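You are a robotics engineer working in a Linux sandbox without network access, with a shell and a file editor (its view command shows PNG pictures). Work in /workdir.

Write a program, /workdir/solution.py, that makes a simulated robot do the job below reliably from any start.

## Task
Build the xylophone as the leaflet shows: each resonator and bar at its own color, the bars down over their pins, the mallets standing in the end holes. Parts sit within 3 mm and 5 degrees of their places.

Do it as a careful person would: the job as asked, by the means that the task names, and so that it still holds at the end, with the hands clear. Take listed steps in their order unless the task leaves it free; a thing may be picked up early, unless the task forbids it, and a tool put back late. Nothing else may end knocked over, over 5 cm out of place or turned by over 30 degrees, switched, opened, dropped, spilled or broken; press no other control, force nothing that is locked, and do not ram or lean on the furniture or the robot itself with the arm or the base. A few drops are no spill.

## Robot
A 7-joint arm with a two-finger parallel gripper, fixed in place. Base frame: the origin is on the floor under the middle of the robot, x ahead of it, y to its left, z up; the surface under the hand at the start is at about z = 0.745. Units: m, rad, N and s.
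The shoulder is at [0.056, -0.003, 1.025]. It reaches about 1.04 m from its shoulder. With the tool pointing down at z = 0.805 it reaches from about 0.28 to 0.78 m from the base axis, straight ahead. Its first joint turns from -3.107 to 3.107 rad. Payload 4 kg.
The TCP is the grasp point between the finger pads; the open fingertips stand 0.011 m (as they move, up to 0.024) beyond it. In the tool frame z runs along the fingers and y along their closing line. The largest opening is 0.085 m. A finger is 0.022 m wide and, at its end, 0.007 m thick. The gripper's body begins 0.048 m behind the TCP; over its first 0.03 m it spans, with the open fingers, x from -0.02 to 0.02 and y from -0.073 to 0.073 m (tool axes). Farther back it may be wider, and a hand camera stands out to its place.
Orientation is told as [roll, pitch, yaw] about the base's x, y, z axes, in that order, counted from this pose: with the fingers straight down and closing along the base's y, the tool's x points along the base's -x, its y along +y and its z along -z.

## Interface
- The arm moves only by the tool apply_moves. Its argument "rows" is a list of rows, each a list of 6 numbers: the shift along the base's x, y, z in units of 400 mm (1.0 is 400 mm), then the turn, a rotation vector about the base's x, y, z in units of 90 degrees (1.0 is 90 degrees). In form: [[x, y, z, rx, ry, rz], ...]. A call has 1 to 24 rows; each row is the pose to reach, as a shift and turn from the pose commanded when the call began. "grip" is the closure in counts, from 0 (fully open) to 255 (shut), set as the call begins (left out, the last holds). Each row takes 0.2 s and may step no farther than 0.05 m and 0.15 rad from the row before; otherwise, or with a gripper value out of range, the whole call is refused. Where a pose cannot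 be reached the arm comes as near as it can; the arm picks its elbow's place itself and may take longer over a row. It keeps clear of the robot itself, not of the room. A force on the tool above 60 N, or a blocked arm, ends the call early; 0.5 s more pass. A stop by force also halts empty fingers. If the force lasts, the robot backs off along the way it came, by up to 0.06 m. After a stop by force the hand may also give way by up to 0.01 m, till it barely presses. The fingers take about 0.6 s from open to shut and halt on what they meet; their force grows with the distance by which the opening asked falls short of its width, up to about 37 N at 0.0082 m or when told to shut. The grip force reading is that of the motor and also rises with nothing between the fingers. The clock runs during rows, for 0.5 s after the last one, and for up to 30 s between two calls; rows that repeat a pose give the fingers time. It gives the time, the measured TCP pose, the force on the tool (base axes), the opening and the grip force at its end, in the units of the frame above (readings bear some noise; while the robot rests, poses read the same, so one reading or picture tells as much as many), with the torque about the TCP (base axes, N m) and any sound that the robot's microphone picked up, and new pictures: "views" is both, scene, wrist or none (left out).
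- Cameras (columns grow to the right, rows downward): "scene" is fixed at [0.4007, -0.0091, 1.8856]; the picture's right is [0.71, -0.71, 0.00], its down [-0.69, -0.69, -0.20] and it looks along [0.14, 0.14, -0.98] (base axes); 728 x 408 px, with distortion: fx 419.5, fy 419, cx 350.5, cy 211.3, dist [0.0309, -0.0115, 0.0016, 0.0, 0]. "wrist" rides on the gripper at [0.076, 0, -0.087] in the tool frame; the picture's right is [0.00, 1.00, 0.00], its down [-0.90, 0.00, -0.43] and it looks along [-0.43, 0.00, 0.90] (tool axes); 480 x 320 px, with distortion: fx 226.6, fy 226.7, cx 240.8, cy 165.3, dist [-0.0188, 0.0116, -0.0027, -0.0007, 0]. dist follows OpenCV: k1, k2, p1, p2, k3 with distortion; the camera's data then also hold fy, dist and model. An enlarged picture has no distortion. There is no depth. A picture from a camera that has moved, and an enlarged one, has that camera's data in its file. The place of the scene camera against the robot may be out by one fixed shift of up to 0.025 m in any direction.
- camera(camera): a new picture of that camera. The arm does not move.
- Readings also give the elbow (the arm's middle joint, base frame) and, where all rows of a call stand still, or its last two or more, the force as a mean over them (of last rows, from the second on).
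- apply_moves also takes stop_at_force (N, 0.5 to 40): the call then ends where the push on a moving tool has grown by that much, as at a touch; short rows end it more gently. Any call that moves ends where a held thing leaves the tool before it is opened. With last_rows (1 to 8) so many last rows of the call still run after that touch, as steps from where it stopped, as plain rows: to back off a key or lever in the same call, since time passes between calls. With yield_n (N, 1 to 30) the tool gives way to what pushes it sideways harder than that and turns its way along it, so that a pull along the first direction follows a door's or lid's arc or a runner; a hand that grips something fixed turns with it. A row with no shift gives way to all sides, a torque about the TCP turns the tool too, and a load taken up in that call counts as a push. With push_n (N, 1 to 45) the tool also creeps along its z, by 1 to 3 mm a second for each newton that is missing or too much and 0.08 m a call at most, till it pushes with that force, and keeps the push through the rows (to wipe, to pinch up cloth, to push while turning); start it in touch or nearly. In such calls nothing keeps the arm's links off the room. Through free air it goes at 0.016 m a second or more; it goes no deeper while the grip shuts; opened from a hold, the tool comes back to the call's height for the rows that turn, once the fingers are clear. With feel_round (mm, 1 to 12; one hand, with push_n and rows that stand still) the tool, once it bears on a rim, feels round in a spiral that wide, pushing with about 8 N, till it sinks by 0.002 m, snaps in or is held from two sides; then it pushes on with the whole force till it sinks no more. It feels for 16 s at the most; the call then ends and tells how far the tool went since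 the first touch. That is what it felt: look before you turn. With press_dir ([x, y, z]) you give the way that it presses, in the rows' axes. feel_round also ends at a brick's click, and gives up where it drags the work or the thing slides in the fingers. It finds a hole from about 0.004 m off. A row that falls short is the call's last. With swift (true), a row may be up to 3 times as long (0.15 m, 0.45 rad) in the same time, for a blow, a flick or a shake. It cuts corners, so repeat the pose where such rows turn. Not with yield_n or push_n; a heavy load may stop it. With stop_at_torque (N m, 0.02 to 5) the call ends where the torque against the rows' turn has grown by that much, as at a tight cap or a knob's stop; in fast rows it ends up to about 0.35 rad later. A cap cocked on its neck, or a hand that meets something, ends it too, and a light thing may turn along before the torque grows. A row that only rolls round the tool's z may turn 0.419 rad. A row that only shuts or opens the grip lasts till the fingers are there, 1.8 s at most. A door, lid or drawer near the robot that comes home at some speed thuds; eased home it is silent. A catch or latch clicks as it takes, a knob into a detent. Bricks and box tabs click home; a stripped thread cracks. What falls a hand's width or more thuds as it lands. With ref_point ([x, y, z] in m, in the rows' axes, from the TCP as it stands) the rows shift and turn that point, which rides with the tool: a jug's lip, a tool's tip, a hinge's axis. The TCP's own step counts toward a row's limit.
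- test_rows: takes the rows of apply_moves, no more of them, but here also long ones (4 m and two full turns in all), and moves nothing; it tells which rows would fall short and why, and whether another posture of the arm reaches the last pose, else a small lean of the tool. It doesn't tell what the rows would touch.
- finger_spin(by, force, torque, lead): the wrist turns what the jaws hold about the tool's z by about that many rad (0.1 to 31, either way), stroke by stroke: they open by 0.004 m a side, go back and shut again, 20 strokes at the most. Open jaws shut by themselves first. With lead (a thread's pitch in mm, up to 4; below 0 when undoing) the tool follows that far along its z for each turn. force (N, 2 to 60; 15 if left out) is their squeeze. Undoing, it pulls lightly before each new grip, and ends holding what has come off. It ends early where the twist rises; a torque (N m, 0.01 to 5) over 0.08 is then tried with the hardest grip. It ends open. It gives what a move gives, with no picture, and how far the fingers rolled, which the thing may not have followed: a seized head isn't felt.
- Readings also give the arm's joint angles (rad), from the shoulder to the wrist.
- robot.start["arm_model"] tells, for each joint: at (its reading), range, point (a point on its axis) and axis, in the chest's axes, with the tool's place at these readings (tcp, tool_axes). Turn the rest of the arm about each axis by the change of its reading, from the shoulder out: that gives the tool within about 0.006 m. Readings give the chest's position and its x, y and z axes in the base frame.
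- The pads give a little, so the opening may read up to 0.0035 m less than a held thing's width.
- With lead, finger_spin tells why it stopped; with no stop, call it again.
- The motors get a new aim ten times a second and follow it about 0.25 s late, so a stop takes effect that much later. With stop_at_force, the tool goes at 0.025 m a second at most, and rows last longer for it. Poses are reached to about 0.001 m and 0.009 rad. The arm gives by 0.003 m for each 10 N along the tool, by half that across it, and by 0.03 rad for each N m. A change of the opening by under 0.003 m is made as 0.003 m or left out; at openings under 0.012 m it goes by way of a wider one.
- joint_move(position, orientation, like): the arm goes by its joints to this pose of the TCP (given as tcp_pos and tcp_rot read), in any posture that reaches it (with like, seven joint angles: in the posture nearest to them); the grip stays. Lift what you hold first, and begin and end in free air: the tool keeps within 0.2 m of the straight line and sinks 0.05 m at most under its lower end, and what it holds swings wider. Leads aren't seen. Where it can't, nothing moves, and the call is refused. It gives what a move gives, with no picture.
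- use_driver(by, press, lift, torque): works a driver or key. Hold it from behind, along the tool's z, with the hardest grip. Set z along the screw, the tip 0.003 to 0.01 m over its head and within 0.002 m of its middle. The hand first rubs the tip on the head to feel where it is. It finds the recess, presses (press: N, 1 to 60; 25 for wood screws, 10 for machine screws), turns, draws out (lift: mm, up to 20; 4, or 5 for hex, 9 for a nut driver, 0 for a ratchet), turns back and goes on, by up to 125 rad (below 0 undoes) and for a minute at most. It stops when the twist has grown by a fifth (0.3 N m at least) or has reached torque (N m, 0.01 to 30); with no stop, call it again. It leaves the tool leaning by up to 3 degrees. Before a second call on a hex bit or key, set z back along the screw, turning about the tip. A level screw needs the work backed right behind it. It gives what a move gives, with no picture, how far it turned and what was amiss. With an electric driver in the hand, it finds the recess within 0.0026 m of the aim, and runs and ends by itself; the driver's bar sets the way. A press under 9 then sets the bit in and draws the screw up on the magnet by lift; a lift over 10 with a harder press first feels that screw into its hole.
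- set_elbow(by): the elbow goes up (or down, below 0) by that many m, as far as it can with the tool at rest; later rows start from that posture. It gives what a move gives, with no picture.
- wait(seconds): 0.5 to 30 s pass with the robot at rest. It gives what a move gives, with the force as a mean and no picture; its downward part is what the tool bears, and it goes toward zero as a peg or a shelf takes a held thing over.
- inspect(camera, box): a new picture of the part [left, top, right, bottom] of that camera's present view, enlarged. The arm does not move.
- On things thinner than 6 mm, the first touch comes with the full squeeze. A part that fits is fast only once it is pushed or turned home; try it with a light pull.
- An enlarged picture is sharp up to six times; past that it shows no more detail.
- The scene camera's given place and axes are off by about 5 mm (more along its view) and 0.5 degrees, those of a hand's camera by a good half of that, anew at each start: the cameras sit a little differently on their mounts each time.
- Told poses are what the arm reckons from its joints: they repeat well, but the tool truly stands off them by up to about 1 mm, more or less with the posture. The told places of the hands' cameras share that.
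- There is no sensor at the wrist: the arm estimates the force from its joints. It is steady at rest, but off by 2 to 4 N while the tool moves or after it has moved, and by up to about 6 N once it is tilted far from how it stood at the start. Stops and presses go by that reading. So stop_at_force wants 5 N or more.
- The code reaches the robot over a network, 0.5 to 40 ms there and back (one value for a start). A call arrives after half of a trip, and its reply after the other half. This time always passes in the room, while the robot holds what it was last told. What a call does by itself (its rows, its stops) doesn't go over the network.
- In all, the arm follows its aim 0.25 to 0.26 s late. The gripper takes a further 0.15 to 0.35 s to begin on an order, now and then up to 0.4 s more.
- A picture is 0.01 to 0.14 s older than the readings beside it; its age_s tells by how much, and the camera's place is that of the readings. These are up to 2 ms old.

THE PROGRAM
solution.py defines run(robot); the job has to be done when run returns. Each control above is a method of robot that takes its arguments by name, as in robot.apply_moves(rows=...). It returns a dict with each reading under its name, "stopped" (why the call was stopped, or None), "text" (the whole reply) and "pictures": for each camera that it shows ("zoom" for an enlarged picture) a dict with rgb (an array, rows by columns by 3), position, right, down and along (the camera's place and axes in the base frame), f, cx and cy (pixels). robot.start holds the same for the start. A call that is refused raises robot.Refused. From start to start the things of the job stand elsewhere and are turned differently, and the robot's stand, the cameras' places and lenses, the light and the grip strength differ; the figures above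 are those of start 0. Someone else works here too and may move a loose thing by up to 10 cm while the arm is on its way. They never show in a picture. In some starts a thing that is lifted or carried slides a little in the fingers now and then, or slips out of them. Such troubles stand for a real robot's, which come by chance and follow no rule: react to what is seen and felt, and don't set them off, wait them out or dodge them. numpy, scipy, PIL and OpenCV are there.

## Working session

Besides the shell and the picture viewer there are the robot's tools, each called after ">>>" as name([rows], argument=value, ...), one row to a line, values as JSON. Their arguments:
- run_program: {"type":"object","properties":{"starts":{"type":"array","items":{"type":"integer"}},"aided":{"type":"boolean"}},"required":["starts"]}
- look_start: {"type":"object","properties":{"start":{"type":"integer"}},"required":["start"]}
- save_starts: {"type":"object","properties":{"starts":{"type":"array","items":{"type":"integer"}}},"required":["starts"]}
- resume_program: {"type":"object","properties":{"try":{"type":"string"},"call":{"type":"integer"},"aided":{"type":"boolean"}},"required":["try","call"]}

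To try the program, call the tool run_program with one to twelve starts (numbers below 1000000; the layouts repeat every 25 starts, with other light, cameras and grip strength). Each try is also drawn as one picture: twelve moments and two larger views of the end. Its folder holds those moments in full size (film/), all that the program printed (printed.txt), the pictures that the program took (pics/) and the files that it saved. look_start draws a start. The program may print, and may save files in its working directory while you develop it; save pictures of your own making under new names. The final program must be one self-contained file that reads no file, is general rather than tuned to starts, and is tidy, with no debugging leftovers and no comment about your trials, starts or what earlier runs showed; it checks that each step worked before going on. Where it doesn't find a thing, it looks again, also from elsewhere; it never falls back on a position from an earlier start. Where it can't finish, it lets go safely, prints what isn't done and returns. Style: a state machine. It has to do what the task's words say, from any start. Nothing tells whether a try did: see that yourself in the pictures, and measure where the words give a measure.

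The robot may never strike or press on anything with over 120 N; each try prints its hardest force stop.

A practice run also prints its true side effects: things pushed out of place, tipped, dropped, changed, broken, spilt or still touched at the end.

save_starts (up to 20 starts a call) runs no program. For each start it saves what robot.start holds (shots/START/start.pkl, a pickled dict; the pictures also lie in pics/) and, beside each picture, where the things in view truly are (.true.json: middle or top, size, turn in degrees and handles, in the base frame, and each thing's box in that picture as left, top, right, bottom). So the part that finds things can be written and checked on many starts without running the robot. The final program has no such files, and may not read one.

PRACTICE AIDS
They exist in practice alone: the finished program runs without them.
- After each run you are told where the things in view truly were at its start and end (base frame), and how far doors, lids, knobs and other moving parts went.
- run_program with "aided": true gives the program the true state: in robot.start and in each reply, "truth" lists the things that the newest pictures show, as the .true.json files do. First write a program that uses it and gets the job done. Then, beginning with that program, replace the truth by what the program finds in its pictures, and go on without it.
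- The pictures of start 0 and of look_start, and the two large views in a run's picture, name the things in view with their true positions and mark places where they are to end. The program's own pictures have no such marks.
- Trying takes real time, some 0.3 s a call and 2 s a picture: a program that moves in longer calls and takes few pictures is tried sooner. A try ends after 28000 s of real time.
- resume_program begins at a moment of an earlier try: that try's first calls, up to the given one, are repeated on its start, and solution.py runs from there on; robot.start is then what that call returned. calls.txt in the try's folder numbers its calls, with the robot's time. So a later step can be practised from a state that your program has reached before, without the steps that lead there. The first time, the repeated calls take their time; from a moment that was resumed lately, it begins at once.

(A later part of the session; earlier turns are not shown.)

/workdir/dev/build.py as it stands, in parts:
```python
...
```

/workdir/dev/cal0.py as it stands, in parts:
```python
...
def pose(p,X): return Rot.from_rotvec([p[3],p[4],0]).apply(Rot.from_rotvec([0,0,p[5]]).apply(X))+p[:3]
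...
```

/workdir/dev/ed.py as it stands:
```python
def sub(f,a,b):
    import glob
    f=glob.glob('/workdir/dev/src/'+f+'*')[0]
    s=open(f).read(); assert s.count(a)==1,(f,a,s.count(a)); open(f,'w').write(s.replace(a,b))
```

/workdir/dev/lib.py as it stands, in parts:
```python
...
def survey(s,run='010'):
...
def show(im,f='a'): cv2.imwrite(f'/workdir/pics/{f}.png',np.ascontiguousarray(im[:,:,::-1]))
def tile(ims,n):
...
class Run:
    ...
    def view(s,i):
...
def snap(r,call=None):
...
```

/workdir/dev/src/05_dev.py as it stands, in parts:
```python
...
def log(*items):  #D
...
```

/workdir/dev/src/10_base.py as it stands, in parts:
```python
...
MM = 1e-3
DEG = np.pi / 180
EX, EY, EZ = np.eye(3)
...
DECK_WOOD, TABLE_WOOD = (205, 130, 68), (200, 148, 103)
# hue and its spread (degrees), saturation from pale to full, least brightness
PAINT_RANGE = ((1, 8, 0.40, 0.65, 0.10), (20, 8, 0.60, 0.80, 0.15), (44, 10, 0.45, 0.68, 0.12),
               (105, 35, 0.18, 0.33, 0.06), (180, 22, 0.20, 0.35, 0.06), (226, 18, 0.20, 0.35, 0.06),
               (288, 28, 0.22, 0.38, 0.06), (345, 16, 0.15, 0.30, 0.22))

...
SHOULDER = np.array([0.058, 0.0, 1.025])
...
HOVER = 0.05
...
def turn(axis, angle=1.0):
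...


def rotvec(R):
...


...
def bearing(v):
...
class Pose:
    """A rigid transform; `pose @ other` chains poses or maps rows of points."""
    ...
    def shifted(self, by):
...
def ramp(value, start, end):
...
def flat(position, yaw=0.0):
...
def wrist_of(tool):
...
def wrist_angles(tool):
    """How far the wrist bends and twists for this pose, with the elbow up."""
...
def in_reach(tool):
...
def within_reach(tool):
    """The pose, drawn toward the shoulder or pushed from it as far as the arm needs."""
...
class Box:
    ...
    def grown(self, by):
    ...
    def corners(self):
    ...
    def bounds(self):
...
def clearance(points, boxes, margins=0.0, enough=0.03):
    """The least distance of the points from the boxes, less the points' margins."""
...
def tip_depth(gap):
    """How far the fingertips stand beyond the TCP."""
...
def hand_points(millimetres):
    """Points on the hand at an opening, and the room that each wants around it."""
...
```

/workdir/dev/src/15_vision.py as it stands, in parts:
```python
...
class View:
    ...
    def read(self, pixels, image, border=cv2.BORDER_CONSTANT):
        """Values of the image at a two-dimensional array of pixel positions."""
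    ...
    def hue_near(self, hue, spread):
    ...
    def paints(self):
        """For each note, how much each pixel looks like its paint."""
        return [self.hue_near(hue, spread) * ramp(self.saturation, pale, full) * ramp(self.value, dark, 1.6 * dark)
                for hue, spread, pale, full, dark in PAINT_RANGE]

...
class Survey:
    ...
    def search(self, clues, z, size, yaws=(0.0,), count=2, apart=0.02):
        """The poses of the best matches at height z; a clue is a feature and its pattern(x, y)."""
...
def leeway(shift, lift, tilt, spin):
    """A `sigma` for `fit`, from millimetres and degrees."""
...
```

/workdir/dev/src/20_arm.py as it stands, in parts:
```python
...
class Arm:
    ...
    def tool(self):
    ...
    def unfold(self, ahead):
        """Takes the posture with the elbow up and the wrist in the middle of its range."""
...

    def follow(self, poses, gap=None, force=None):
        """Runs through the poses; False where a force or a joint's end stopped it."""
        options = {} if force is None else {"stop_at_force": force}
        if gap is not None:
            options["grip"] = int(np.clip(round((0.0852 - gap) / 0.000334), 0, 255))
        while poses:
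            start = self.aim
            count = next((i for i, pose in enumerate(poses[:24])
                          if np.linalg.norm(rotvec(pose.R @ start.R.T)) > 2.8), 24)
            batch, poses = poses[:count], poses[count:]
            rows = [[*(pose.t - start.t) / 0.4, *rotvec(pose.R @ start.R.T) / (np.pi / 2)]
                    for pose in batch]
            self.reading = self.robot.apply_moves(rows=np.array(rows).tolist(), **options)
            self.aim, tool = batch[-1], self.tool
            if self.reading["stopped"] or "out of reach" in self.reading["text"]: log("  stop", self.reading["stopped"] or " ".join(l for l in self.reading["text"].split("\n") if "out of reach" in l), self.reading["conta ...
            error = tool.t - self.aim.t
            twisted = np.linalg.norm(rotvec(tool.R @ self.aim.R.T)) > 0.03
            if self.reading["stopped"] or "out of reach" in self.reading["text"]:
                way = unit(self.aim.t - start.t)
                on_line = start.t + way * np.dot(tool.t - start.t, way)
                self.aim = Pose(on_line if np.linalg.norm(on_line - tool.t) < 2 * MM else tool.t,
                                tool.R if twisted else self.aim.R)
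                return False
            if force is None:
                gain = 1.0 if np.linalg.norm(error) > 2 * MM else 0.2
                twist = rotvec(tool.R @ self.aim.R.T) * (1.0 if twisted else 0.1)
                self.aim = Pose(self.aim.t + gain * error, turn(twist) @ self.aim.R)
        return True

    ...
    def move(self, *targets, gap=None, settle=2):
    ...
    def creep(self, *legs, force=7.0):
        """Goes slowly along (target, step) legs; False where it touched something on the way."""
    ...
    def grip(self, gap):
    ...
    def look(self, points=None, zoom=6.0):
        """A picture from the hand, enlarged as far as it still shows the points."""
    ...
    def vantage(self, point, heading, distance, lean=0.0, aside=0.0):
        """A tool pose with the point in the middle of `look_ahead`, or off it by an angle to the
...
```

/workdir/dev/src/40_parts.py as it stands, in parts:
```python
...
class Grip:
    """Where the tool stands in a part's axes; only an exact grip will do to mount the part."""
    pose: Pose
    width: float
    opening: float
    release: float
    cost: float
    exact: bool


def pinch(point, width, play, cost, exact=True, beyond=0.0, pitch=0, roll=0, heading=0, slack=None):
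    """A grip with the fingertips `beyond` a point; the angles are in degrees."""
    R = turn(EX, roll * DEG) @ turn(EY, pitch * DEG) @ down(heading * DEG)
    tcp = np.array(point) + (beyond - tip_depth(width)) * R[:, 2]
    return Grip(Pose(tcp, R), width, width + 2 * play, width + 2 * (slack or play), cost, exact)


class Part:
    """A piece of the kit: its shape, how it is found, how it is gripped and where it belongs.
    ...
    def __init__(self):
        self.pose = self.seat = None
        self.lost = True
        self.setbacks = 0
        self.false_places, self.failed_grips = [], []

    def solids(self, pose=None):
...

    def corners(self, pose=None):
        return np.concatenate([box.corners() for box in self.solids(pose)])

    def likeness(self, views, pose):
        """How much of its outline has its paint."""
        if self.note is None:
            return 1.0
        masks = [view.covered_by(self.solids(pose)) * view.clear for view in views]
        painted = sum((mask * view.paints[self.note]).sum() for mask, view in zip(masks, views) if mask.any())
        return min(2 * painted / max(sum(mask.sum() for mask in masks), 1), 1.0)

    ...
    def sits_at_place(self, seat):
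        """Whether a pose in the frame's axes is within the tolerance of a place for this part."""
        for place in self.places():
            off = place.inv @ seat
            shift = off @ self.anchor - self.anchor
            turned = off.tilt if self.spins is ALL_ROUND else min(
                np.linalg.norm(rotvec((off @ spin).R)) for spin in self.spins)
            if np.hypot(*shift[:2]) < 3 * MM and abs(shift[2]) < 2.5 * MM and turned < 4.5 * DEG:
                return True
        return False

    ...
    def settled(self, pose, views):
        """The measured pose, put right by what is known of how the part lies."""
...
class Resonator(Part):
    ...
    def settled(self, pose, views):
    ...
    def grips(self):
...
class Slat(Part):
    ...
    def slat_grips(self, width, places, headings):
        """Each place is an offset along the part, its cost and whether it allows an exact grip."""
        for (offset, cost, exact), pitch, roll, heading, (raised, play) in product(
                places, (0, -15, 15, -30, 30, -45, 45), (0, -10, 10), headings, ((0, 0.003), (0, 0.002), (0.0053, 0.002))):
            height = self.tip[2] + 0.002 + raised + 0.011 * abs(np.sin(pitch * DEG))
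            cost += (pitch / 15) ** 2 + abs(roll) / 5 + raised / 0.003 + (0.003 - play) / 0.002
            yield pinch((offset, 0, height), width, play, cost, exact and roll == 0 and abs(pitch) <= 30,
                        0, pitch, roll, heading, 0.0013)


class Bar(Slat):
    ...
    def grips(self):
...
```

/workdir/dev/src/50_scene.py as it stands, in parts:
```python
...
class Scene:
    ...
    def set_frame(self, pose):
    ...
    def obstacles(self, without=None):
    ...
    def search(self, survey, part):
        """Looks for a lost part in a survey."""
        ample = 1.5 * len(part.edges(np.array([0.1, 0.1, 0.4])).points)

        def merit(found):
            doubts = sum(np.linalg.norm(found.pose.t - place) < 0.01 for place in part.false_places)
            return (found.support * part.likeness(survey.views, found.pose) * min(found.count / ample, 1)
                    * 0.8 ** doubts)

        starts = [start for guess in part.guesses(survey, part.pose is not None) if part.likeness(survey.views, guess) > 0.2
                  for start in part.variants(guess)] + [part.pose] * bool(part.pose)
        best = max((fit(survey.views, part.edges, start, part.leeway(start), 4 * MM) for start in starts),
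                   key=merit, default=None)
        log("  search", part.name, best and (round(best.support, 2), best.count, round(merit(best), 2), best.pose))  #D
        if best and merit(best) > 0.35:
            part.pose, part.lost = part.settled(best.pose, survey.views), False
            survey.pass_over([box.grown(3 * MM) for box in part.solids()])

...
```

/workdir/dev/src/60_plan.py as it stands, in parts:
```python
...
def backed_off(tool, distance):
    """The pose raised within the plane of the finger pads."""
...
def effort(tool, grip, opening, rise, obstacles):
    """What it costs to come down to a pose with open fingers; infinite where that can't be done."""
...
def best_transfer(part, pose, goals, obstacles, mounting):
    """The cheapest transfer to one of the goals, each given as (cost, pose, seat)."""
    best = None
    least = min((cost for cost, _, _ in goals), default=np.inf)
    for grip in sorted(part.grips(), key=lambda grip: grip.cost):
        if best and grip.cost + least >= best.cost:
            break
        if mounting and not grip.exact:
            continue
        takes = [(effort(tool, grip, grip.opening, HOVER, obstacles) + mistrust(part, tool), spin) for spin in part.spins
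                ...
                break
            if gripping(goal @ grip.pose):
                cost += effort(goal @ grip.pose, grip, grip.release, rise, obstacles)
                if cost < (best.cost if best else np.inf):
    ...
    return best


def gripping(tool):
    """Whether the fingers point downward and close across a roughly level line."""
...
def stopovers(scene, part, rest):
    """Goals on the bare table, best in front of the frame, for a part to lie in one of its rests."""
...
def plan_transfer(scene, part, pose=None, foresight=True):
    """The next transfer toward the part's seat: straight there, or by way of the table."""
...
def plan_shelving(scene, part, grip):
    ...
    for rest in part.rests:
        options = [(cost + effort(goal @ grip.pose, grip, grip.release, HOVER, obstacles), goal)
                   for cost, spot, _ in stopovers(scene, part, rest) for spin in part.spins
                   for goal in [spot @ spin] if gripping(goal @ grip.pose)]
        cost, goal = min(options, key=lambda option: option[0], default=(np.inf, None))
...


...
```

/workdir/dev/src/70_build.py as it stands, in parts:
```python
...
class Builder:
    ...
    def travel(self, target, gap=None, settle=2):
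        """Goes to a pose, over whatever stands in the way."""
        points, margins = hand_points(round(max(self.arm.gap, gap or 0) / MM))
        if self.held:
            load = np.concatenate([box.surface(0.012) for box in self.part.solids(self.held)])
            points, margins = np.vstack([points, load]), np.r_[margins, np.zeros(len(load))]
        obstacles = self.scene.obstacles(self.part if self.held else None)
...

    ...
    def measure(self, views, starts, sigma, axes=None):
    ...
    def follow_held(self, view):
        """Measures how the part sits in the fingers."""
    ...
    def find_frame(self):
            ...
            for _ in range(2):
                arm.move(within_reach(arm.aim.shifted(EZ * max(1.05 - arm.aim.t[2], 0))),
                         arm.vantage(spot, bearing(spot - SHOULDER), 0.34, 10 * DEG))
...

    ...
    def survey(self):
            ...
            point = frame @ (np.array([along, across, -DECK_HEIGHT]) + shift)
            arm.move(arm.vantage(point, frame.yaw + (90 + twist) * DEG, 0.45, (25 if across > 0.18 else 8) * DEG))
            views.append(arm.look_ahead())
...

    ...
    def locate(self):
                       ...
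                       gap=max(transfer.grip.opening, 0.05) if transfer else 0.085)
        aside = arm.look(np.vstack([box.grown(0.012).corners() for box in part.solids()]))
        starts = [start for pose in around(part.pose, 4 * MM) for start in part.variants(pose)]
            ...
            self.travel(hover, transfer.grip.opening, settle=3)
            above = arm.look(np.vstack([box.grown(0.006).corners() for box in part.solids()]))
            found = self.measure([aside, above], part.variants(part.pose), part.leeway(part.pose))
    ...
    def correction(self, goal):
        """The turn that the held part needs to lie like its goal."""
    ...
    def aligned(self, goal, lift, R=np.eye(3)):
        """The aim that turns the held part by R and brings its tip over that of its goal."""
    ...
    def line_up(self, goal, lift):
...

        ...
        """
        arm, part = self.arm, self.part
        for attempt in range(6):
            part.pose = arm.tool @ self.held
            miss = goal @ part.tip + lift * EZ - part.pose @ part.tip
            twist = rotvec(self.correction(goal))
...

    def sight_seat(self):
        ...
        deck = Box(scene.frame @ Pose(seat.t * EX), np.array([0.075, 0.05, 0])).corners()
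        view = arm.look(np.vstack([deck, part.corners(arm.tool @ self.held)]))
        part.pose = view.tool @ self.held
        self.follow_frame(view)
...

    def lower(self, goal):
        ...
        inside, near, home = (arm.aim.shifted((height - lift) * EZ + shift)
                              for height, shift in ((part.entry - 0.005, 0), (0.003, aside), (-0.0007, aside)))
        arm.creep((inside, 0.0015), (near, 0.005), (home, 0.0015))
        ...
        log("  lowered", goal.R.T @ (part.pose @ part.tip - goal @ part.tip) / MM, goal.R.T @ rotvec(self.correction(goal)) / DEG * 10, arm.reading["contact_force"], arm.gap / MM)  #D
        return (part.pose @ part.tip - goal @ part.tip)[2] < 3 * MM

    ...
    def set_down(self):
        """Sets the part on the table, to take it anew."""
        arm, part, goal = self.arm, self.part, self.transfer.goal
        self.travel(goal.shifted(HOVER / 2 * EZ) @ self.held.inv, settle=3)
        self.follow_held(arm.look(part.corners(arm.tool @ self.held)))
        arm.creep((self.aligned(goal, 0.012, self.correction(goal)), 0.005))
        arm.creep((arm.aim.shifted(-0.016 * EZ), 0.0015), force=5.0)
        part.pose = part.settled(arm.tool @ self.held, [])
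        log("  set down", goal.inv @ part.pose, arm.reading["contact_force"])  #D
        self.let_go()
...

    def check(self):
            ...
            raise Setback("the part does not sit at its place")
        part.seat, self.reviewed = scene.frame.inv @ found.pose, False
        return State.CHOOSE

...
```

View /workdir/pics/a.png

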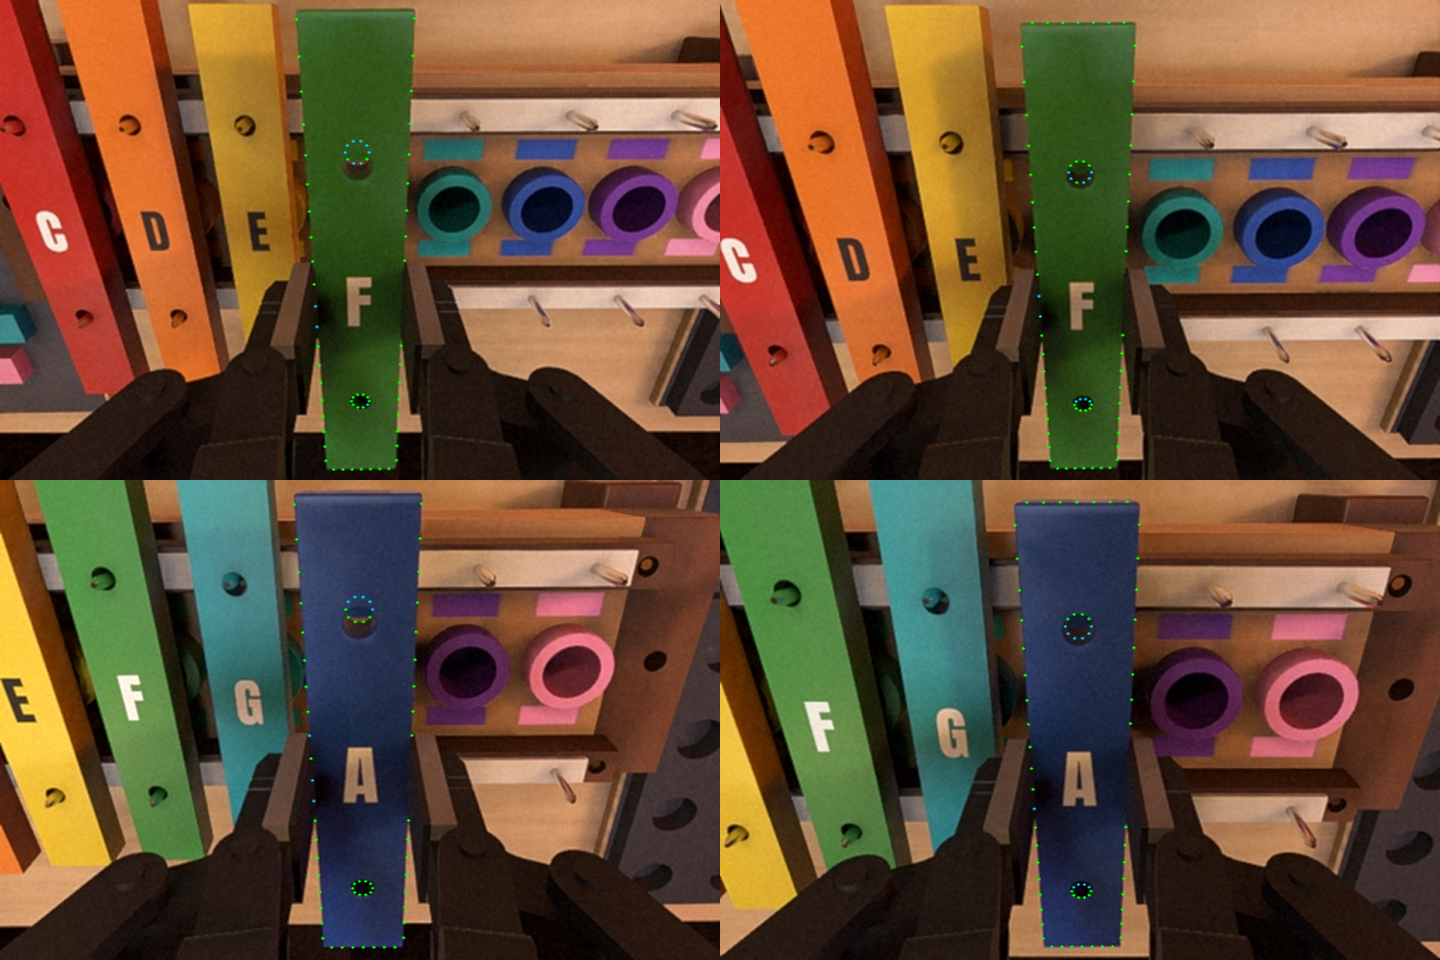

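```bash
cd /workdir/dev && Q=1 python3 - <<'EOF'
from lib import *
s=snap('031_start100'); p=[p for p in s.parts if p.name=='blue bar'][0]
print(p.pose.t,p.pose.R)
for o in s.parts:
    if o.name in('orange bar',): o.pose=None
ob=s.obstacles(p); res=[]
for off,pitch,roll,hd,raised in product((0,-.025,.025,-.048,.048,-.058,.058),range(-60,61,15),(0,-10,10,-20,20,-30,30),(0,180),(0,.005)):
    h=p.tip[2]+.002+raised+.011*abs(np.sin(pitch*DEG))+.013*abs(np.sin(roll*DEG))
    g=pinch((off,0,h),.026*np.cos(roll*DEG)+.013*abs(np.sin(roll*DEG)),.003,0,False,0,pitch,roll,hd)
    t=p.pose@g.pose
    if gripping(t):
        res.append((effort(t,g,g.opening,HOVER,ob),np.linalg.norm(wrist_of(t)-SHOULDER),np.linalg.norm(wrist_of(backed_off(t,HOVER))-SHOULDER),off,pitch,roll,hd,raised,*np.array(wrist_angles(t))/DEG))
res=np.array(res)
for roll in (0,10,-10,20,-20,30,-30):
    r=res[res[:,5]==roll]
    if len(r): print(roll,'least span',r[r[:,1].argmin()].round(3),'feasible',np.isfinite(r[:,0]).sum())
print(res[np.isfinite(res[:,0])][:12])
EOF
```

```text
[0.73 0.45 0.76] [[ 0.12  0.93  0.35]
 [-0.99  0.13 -0.01]
 [-0.05 -0.35  0.94]]
0 least span [   inf   0.8    0.81   0.06  60.     0.     0.     0.    95.63 -99.93] feasible 0
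10 least span [   inf   0.77   0.77   0.06  60.    10.     0.     0.    90.84 -91.59] feasible 0
-10 least span [    inf    0.82    0.84    0.06   60.    -10.      0.      0.    100.26 -108.4 ] feasible 0
20 least span [   inf   0.73   0.73   0.06  45.    20.     0.     0.    81.54 -87.06] feasible 0
30 least span [   inf   0.69   0.69   0.06  30.    30.     0.     0.    57.8  -80.32] feasible 38
[[   0.77    0.71    0.7     0.     30.     30.      0.      0.01   59.17  -87.76]
 [   0.85    0.71    0.7     0.     30.     30.    180.      0.01   59.17   92.24]
 [   1.38    0.7     0.69    0.     45.     30.      0.      0.01   61.62  -70.48]
 [   1.2     0.7     0.69    0.     45.     30.    180.      0.01   61.62  109.52]
 [   1.41    0.71    0.7     0.     60.     30.    180.      0.01   70.52  118.93]
 [   0.83    0.71    0.71   -0.03   30.     30.      0.      0.01   60.14  -91.14]
 [   0.79    0.71    0.71   -0.03   30.     30.    180.      0.01   60.14   88.86]
 [   1.14    0.71    0.7    -0.03   45.     30.    180.      0.01   61.01  106.88]
 [   1.37    0.72    0.7    -0.03   60.     30.    180.      0.01   69.2   117.12]
 [   1.25    0.72    0.71    0.03   15.     30.      0.      0.01   64.98 -103.3 ]
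 [   0.77    0.72    0.71    0.03   15.     30.    180.      0.01   64.98   76.7 ]
 [   0.94    0.7     0.69    0.03   30.     30.      0.      0.01   58.66  -84.65]]
```

```bash
cd /workdir/dev && python3 - <<'EOF'
from ed import sub
# colours
sub('10','''# hue and its spread (degrees), saturation from pale to full, least brightness
PAINT_RANGE = ((1, 8, 0.40, 0.65, 0.10), (20, 8, 0.60, 0.80, 0.15), (44, 10, 0.45, 0.68, 0.12),
               (105, 35, 0.18, 0.33, 0.06), (180, 22, 0.20, 0.35, 0.06), (226, 18, 0.20, 0.35, 0.06),
               (288, 28, 0.22, 0.38, 0.06), (345, 16, 0.15, 0.30, 0.22))''','''# hue and its spread (degrees), saturations between which it fades in and out, least brightness
PAINT_RANGE = ((1, 8, (0.42, 0.65, 2, 3), 0.10), (20, 8, (0.60, 0.80, 2, 3), 0.15),
               (44, 10, (0.45, 0.68, 2, 3), 0.12), (105, 35, (0.18, 0.33, 2, 3), 0.06),
               (180, 22, (0.20, 0.35, 2, 3), 0.06), (226, 18, (0.20, 0.35, 2, 3), 0.06),
               (288, 28, (0.22, 0.38, 2, 3), 0.06), (345, 16, (0.15, 0.30, 0.53, 0.68), 0.22))''')
sub('15','''        return [self.hue_near(hue, spread) * ramp(self.saturation, pale, full) * ramp(self.value, dark, 1.6 * dark)
                for hue, spread, pale, full, dark in PAINT_RANGE]''','''        return [self.hue_near(hue, spread) * np.interp(self.saturation, saturations, (0, 1, 1, 0))
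                * ramp(self.value, dark, 1.6 * dark) for hue, spread, saturations, dark in PAINT_RANGE]''')
sub('40','min(2 * painted','min(2.5 * painted')
sub('40','''        self.setbacks = 0
        self.false_places''','''        self.setbacks = self.vain_searches = 0
        self.false_places''')
sub('50','''        if best and merit(best) > 0.35:
            part.pose, part.lost = part.settled(best.pose, survey.views), False
''','''        part.vain_searches += 1
        if best and merit(best) > max(0.45 - 0.07 * part.vain_searches, 0.15):
            part.pose, part.lost, part.vain_searches = part.settled(best.pose, survey.views), False, 0
''')
# grips
sub('40','''    """Where the tool stands in a part's axes; only an exact grip will do to mount the part."""
    pose: Pose
    width: float
    opening: float
    release: float
    cost: float
    exact: bool


def pinch(point, width, play, cost, exact=True, beyond=0.0, pitch=0, roll=0, heading=0, slack=None):''','''    """Where the tool stands in a part's axes; only an exact grip will do to mount the part.

    `slant` is how the part stands to its goal as the fingers open to `release`.
    """
    pose: Pose
    width: float
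    opening: float
    release: float
    cost: float
    exact: bool
    slant: Pose

    def putting(self, goal):
        return goal @ self.slant @ self.pose


def pinch(point, width, play, cost, exact=True, beyond=0.0, pitch=0, roll=0, heading=0, slack=None, slant=Pose()):''')
sub('40','width + 2 * (slack or play), cost, exact)','width + 2 * (slack or play), cost, exact, slant)')
sub('40','''        for (offset, cost, exact), pitch, roll, heading, (raised, play) in product(
                places, (0, -15, 15, -30, 30, -45, 45), (0, -10, 10), headings, ((0, 0.003), (0, 0.002), (0.0053, 0.002))):
            height = self.tip[2] + 0.002 + raised + 0.011 * abs(np.sin(pitch * DEG))
            cost += (pitch / 15) ** 2 + abs(roll) / 5 + raised / 0.003 + (0.003 - play) / 0.002
            yield pinch((offset, 0, height), width, play, cost, exact and roll == 0 and abs(pitch) <= 30,
                        0, pitch, roll, heading, 0.0013)
''','''        bottom, top = self.boxes[0].bounds[0][2], self.boxes[0].bounds[1][2]
        middle = Pose((top + bottom) / 2 * EZ)
        for (offset, cost, exact), pitch, heading in product(places, (0, -15, 15, -30, 30, -45, 45), headings):
            corner, cost = 0.011 * abs(np.sin(pitch * DEG)), cost + (pitch / 15) ** 2
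            for height, play, drop, extra in ((2, 3, 0, 0), (2, 2, 0, 0.5), (7.3, 2, 0, 2.3), (7.3, 2, 3, 2.4)):
                yield pinch((offset, 0, bottom + height * MM + corner), width, play * MM, cost + extra,
                            exact and abs(pitch) <= 30, 0, pitch, 0, heading, 1.3 * MM, Pose(drop * MM * EZ))
            for roll in (-10, 10, -20, 20, -30, 30):
                sine, cosine = abs(np.sin(roll * DEG)), np.cos(roll * DEG)
                lift = (width * sine + (top - bottom) * (cosine - 1)) / 2
                yield pinch(middle.t + offset * EX, width * cosine + (top - bottom) * sine, 3 * MM, cost + abs(roll) / 4,
                            False, 0.0045 + lift - corner, pitch, roll, heading,
                            slant=middle @ Pose(lift * EZ, turn(EX, -roll * DEG)) @ middle.inv)
''')
sub('40','abs(shift[2]) < 2.5 * MM','abs(shift[2]) < 4 * MM')
sub('60','''            if gripping(goal @ grip.pose):
                cost += effort(goal @ grip.pose, grip, grip.release, rise, obstacles)''','''            if gripping(grip.putting(goal)):
                cost += effort(grip.putting(goal), grip, grip.release, rise, obstacles)''')
sub('60','''effort(goal @ grip.pose, grip, grip.release, HOVER, obstacles), goal)''','''effort(grip.putting(goal), grip, grip.release, HOVER, obstacles), goal)''')
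sub('60','''if gripping(goal @ grip.pose)]''','''if gripping(grip.putting(goal))]''')
sub('70','''        view = arm.look(np.vstack([deck, part.corners(arm.tool @ self.held)]))
''','''        view = arm.look(np.vstack([deck, part.corners(arm.tool @ self.held, 0.012)]))
''')
sub('40','''    def corners(self, pose=None):
        return np.concatenate([box.corners() for box in self.solids(pose)])''','''    def corners(self, pose=None, margin=0.0):
        return np.concatenate([box.grown(margin).corners() for box in self.solids(pose)])''')
sub('70','arm.look(np.vstack([box.grown(0.012).corners() for box in part.solids()]))','arm.look(part.corners(margin=0.012))')
sub('70','arm.look(np.vstack([box.grown(0.006).corners() for box in part.solids()]))','arm.look(part.corners(margin=0.008))')
sub('70','''        arm, part = self.arm, self.part
        part.pose = arm.tool @ self.held
        lift = (part.pose @ part.tip - goal @ part.tip)[2]
''','''        arm, part = self.arm, self.part
        part.pose, drop = arm.tool @ self.held, self.transfer.grip.slant.t[2]
        lift = (part.pose @ part.tip - goal @ part.tip)[2]
''')
sub('70','''((part.entry - 0.005, 0), (0.003, aside), (-0.0007, aside)))''','''((part.entry - 0.005, 0), (drop + 0.003, aside), (drop - 0.0007, aside)))''')
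sub('70','''        return (part.pose @ part.tip - goal @ part.tip)[2] < 3 * MM''','''        return (part.pose @ part.tip - goal @ part.tip)[2] < drop + 3 * MM''')
sub('70','''        arm, part, goal = self.arm, self.part, self.transfer.goal
        self.travel(goal.shifted(HOVER / 2 * EZ) @ self.held.inv, settle=3)
        self.follow_held(arm.look(part.corners(arm.tool @ self.held)))
        arm.creep((self.aligned(goal, 0.012, self.correction(goal)), 0.005))
        arm.creep((arm.aim.shifted(-0.016 * EZ), 0.0015), force=5.0)
        part.pose = part.settled(arm.tool @ self.held, [])
''','''        arm, part, slant = self.arm, self.part, self.transfer.grip.slant
        goal = self.transfer.goal @ slant
        self.travel(goal.shifted(HOVER / 2 * EZ) @ self.held.inv, settle=3)
        self.follow_held(arm.look(part.corners(arm.tool @ self.held, 0.012)))
        closing = arm.tool.R[:, 1]
        arm.creep((self.aligned(goal, 0.012, turn(closing, closing @ rotvec(self.correction(goal)))), 0.005))
        arm.creep((arm.aim.shifted(-0.020 * EZ), 0.0015), force=5.0)
        part.pose = part.settled(arm.tool @ self.held @ slant.inv, [])
''')
sub('70','''        part.seat, self.reviewed = scene.frame.inv @ found.pose, False
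''','''        if isinstance(part, Slat):
            part.pose = self.measure([view], [goal], leeway(1.5, 0, 0, 1)).pose
        part.seat, self.reviewed = scene.frame.inv @ part.pose, False
''')
# posture
sub('20','''    def follow(self, poses''','''    def straighten(self):
        """Brings the elbow back to the top where it has wandered off to the side."""
        first, _, third, *_ = self.reading["joint angles"]
        ahead = bearing(wrist_of(self.aim) - SHOULDER)
        if abs(first - ahead) > 1.6 or abs(third) > 1.5:
            log("  stop: unfolding", self.reading["joint angles"])  #D
            self.unfold(ahead)
        elif abs(third) > 0.5:
            self.reading = self.robot.set_elbow(by=0.15)
            log("  elbow", third, np.array(self.reading["joint angles"]), (self.tool.t - self.aim.t) / MM)  #D

    def follow(self, poses''')
sub('70','''        points, margins = hand_points(round(max(self.arm.gap, gap or 0) / MM))
        obstacles = self.scene.obstacles()
''','''        points, margins = hand_points(round(max(self.arm.gap, gap or 0) / MM))
        obstacles = self.scene.obstacles()
        self.arm.straighten()
''')
sub('70','''            arm.move(arm.vantage(point, frame.yaw + (90 + twist)''','''            arm.straighten()
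            arm.move(arm.vantage(point, frame.yaw + (90 + twist)''')
sub('70','''                arm.move(within_reach(arm.aim.shifted(EZ * max(1.05''','''                arm.straighten()
                arm.move(within_reach(arm.aim.shifted(EZ * max(1.05''')
EOF
Q=1 python3 - <<'EOF'
from lib import *
import lib
for r,name in (('031_start100','blue bar'),('031_start100','orange bar'),('031_start103','orange bar'),('031_start102','purple bar')):
    s=snap(r); p=[p for p in s.parts if p.name==name][0]; p.pose=p.settled(p.pose,[])
    if name[0]=='b':
        for o in s.parts:
            if o.name in('orange bar',): o.pose=None
    for o in s.bars: o.seat=flat([*o.seat.t[:2],.0225],o.seat.yaw)
    if name[0]=='p':
        o=[o for o in s.parts if o.name=='pink bar'][0]; print(o.seat)
    s.set_frame(s.frame)
    t0=time.time(); T=plan_transfer(s,p); print(r,name,'%.1fs'%(time.time()-t0),T and (round(T.cost,1),T.grip.pose.t*1e3,T.grip.pose.R[:,2],T.grip.slant.t*1e3,T.goal.t,bool(T.seat)))
EOF
```

```text
031_start100 blue bar 0.2s None
031_start100 orange bar 0.1s (np.float64(4.1), array([-6.1 ,  0.  , 26.43]), array([ 0.26,  0.  , -0.97]), array([0., 0., 3.]), array([0.6 , 0.16, 0.85]), True)
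031_start103 orange bar 0.1s (np.float64(3.4), array([ 0.  ,  0.  , 24.38]), array([ 0.,  0., -1.]), array([0., 0., 3.]), array([0.58, 0.1 , 0.85]), True)
<lib.Pose object at 0x7f858bb94950>
031_start102 purple bar 0.1s (np.float64(3.1), array([ 0.  ,  0.  , 24.38]), array([ 0.,  0., -1.]), array([0., 0., 3.]), array([ 0.61, -0.1 ,  0.85]), True)
```

```bash
cd /workdir/dev && python3 - <<'EOF'
from ed import sub
sub('40','''                yield pinch(middle.t + offset * EX, width * cosine + (top - bottom) * sine, 3 * MM, cost + abs(roll) / 4,
                            False, 0.0045 + lift - corner, pitch, roll, heading,
                            slant=middle @ Pose(lift * EZ, turn(EX, -roll * DEG)) @ middle.inv)
''','''                slant = middle @ Pose(lift * EZ, turn(EX, -roll * DEG)) @ middle.inv
                for beyond, extra in ((0.0045 + lift - corner, 0), (0.004 - corner / 2, 2)):
                    yield pinch(middle.t + offset * EX, width * cosine + (top - bottom) * sine, 3 * MM,
                                cost + abs(roll) / 4 + extra, False, beyond, pitch, roll, heading, slant=slant)
''')
EOF
Q=1 python3 - <<'EOF'
from lib import *
for r,name in (('031_start100','blue bar'),):
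    s=snap(r); p=[p for p in s.parts if p.name==name][0]; p.pose=p.settled(p.pose,[])
    for o in s.parts:
        if o.name in('orange bar',): o.pose=None
    t0=time.time(); T=plan_transfer(s,p); print(r,name,'%.1fs'%(time.time()-t0),T and (round(T.cost,1),T.grip.pose.t*1e3,T.grip.pose.R[:,2],T.grip.slant.t*1e3,T.goal.t,bool(T.seat)))
    ob=s.obstacles(p)
    E=[(effort(p.pose@g.pose,g,g.opening,HOVER,ob),g) for g in p.grips() if gripping(p.pose@g.pose)]
    print(sum(e<np.inf for e,g in E), len(stopovers(s,p,p.rests[0])))
EOF
```

```text
031_start100 blue bar 0.2s None
0 58
```

```bash
cd /workdir/dev && Q=1 python3 - <<'EOF'
from lib import *
s=snap('031_start100'); p=[p for p in s.parts if p.name=='blue bar'][0]
for o in s.parts:
    if o.name in('orange bar',): o.pose=None
ob=s.obstacles(p)
for f in s.fixtures: print(f.pose.t,f.pose.yaw/DEG,f.half)
n=0
for g in p.grips():
    t=p.pose@g.pose
    if gripping(t) and in_reach(t) and in_reach(backed_off(t,HOVER)):
        pts,m=hand_points(round(g.opening/MM)); pts=pts+(tip_depth(g.width)-tip_depth(g.opening))*EZ
        c=[(round(clearance(t@pts,[b],m)/MM,1),i) for i,b in enumerate(ob)]
        if n<14: print(round(g.cost,1),g.pose.t*1e3,g.pose.R[:,2],sorted(c)[:2])
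        n+=1
print(n)
R=Run('031_start100'); ims=[R.view(i).rgb for i in (7,9)]; show(tile([cv2.resize(i,(720,480)) for i in ims],2))
EOF
```

```text
[0.56 0.39 0.75] -1.3008848775074473 [0.17 0.11 0.01]
[ 0.55 -0.29  0.74] 0.07149049469270598 [0.17 0.11 0.01]
[0.96 0.25 0.86] -81.15240337547766 [0.22 0.05 0.18]
[ 0.68 -0.21  0.75] -83.15240337547766 [0.03 0.02 0.03]
[ 0.68 -0.27  0.75] -83.15240337547766 [0.03 0.02 0.03]
10.5 [ 5.35 -9.98 17.28] [-0.26  0.48 -0.84] [(np.float64(-7.6), 2), (np.float64(2.4), 0)]
10.5 [ 5.35 -9.98 17.28] [-0.26  0.48 -0.84] [(np.float64(-7.6), 2), (np.float64(2.4), 0)]
11.5 [ 9.3  -8.05 13.95] [-0.5   0.43 -0.75] [(np.float64(-9.0), 2), (np.float64(-1.6), 0)]
13.5 [10.99 -9.52 16.49] [-0.5   0.43 -0.75] [(np.float64(-8.8), 2), (np.float64(1.2), 0)]
11.5 [ 9.3  -8.05 13.95] [-0.5   0.43 -0.75] [(np.float64(-9.0), 2), (np.float64(-1.6), 0)]
13.5 [10.99 -9.52 16.49] [-0.5   0.43 -0.75] [(np.float64(-8.8), 2), (np.float64(1.2), 0)]
16.5 [14.76 -7.38 12.79] [-0.71  0.35 -0.61] [(np.float64(-14.1), 0), (np.float64(-9.1), 2)]
18.5 [16.35 -8.17 14.16] [-0.71  0.35 -0.61] [(np.float64(-12.7), 0), (np.float64(-10.0), 2)]
16.5 [14.76 -7.38 12.79] [-0.71  0.35 -0.61] [(np.float64(-9.1), 2), (np.float64(-1.5), 0)]
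18.5 [16.35 -8.17 14.16] [-0.71  0.35 -0.61] [(np.float64(-10.0), 2), (np.float64(0.0), 0)]
13.2 [-15.7   -8.05  13.95] [-0.5   0.43 -0.75] [(np.float64(-9.8), 2), (np.float64(-0.2), 0)]
15.2 [-14.01  -9.52  16.49] [-0.5   0.43 -0.75] [(np.float64(-7.4), 2), (np.float64(2.6), 0)]
13.2 [-15.7   -8.05  13.95] [-0.5   0.43 -0.75] [(np.float64(-9.8), 2), (np.float64(-0.2), 0)]
15.2 [-14.01  -9.52  16.49] [-0.5   0.43 -0.75] [(np.float64(-7.4), 2), (np.float64(2.6), 0)]
50
```

View /workdir/pics/a.png

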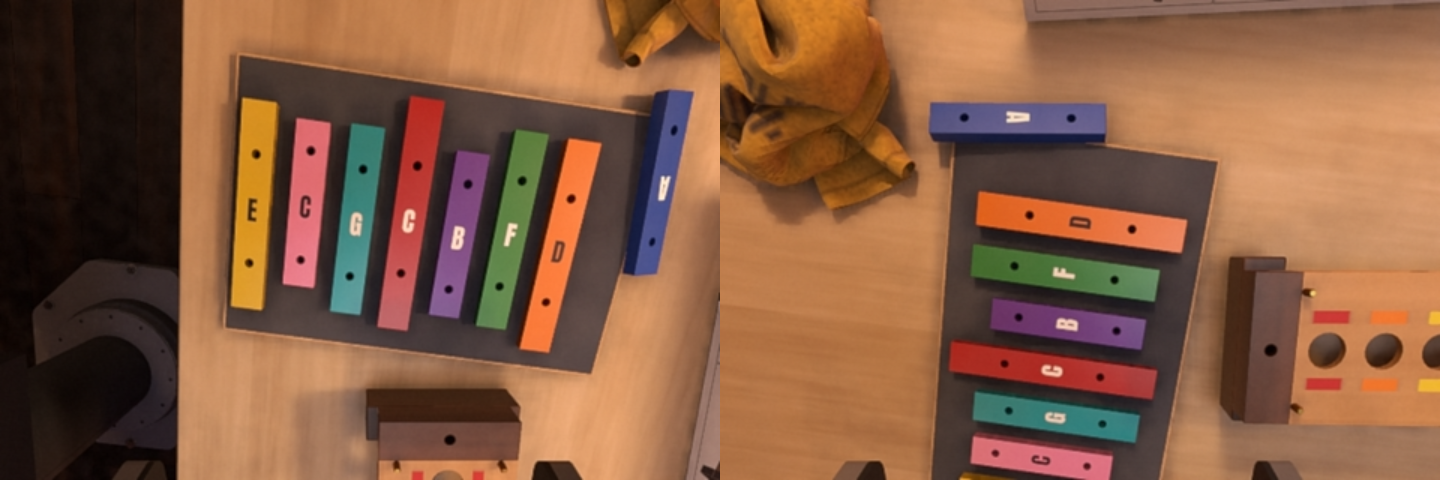

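```bash
cd /workdir/dev && python3 build.py && cat > q.py <<'EOF'
# only what is unusual
import sys,glob,re
for r in sys.argv[1:]:
  for d in sorted(glob.glob(f'/workdir/runs/{r}*')):
    L=open(d+'/log.txt').read().split('\n'); print('==',d[14:],open(d+'/printed.txt').read().strip()[-110:]); st=''; nsurv=0; low={}; inS=False; out=[]
    for l in L:
        w=l.split()
        if not w: continue
        if len(w)>2 and w[1][0]=='#':
            st=' '.join(w[1:2]+[w[2][:4]]+[x[:4] for x in w[3:]]); inS=w[2]=='SURVEY' and nsurv==0; nsurv+=w[2]=='SURVEY'
            if w[2] in('SURVEY','FIND_FRAME','SET_DOWN','PUSH') and not inS and w[1]!='#0': out.append(w[0]+'s '+st)
        elif w[0]=='search':
            m=re.search(r'([\d.]+) (\d+) ([\d.]+) <',l)
            if not inS or not m or float(m.group(3))<.5: out.append('  '+l.strip()[:100])
        elif w[0] in('SETBACK','doubt','path'): out.append(st+' | '+l.strip()[:100])
        elif w[0] in('stop','stop:'):
            if 'SET_' not in st or 'force on' not in l: out.append(st+' | stop '+('force' if 'force on' in l else l[8:75])+' '+l[l.find('['):][:60])
        elif w[0] in('aside','above','frame','held','check'):
            v=float(w[2] if w[0]=='above' else w[1])
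            if v<low.get(w[0],(9,))[0]: low[w[0]]=(v,st)
            if w[0]=='held' and max(abs(float(x)) for x in re.findall(r'-?[\d.]+',' '.join(w[3:])))>2.5: out.append(st+' | '+l.strip())
            if w[0]=='check':
                x=[float(t) for t in re.findall(r'-?[\d.]+',' '.join(w[3:]))]
                if 'mall' in st: low['m'+st[:4]]=(x[4],'%.0fmm'%((x[0]**2+x[1]**2)**.5))
                elif max(map(abs,x[:2]))>1.6 or abs(x[2])>2.5 or x[4]>1.5: out.append(st+' | '+l.strip())
    for o in out[:16]: print('  ',o)
    if len(out)>16: print('   ...',len(out)-16,'more')
    print('   low:',' '.join(f'{k} {v[0]} ({v[1].split()[0]})' for k,v in low.items()))
EOF
```

```text
1994 lines
```

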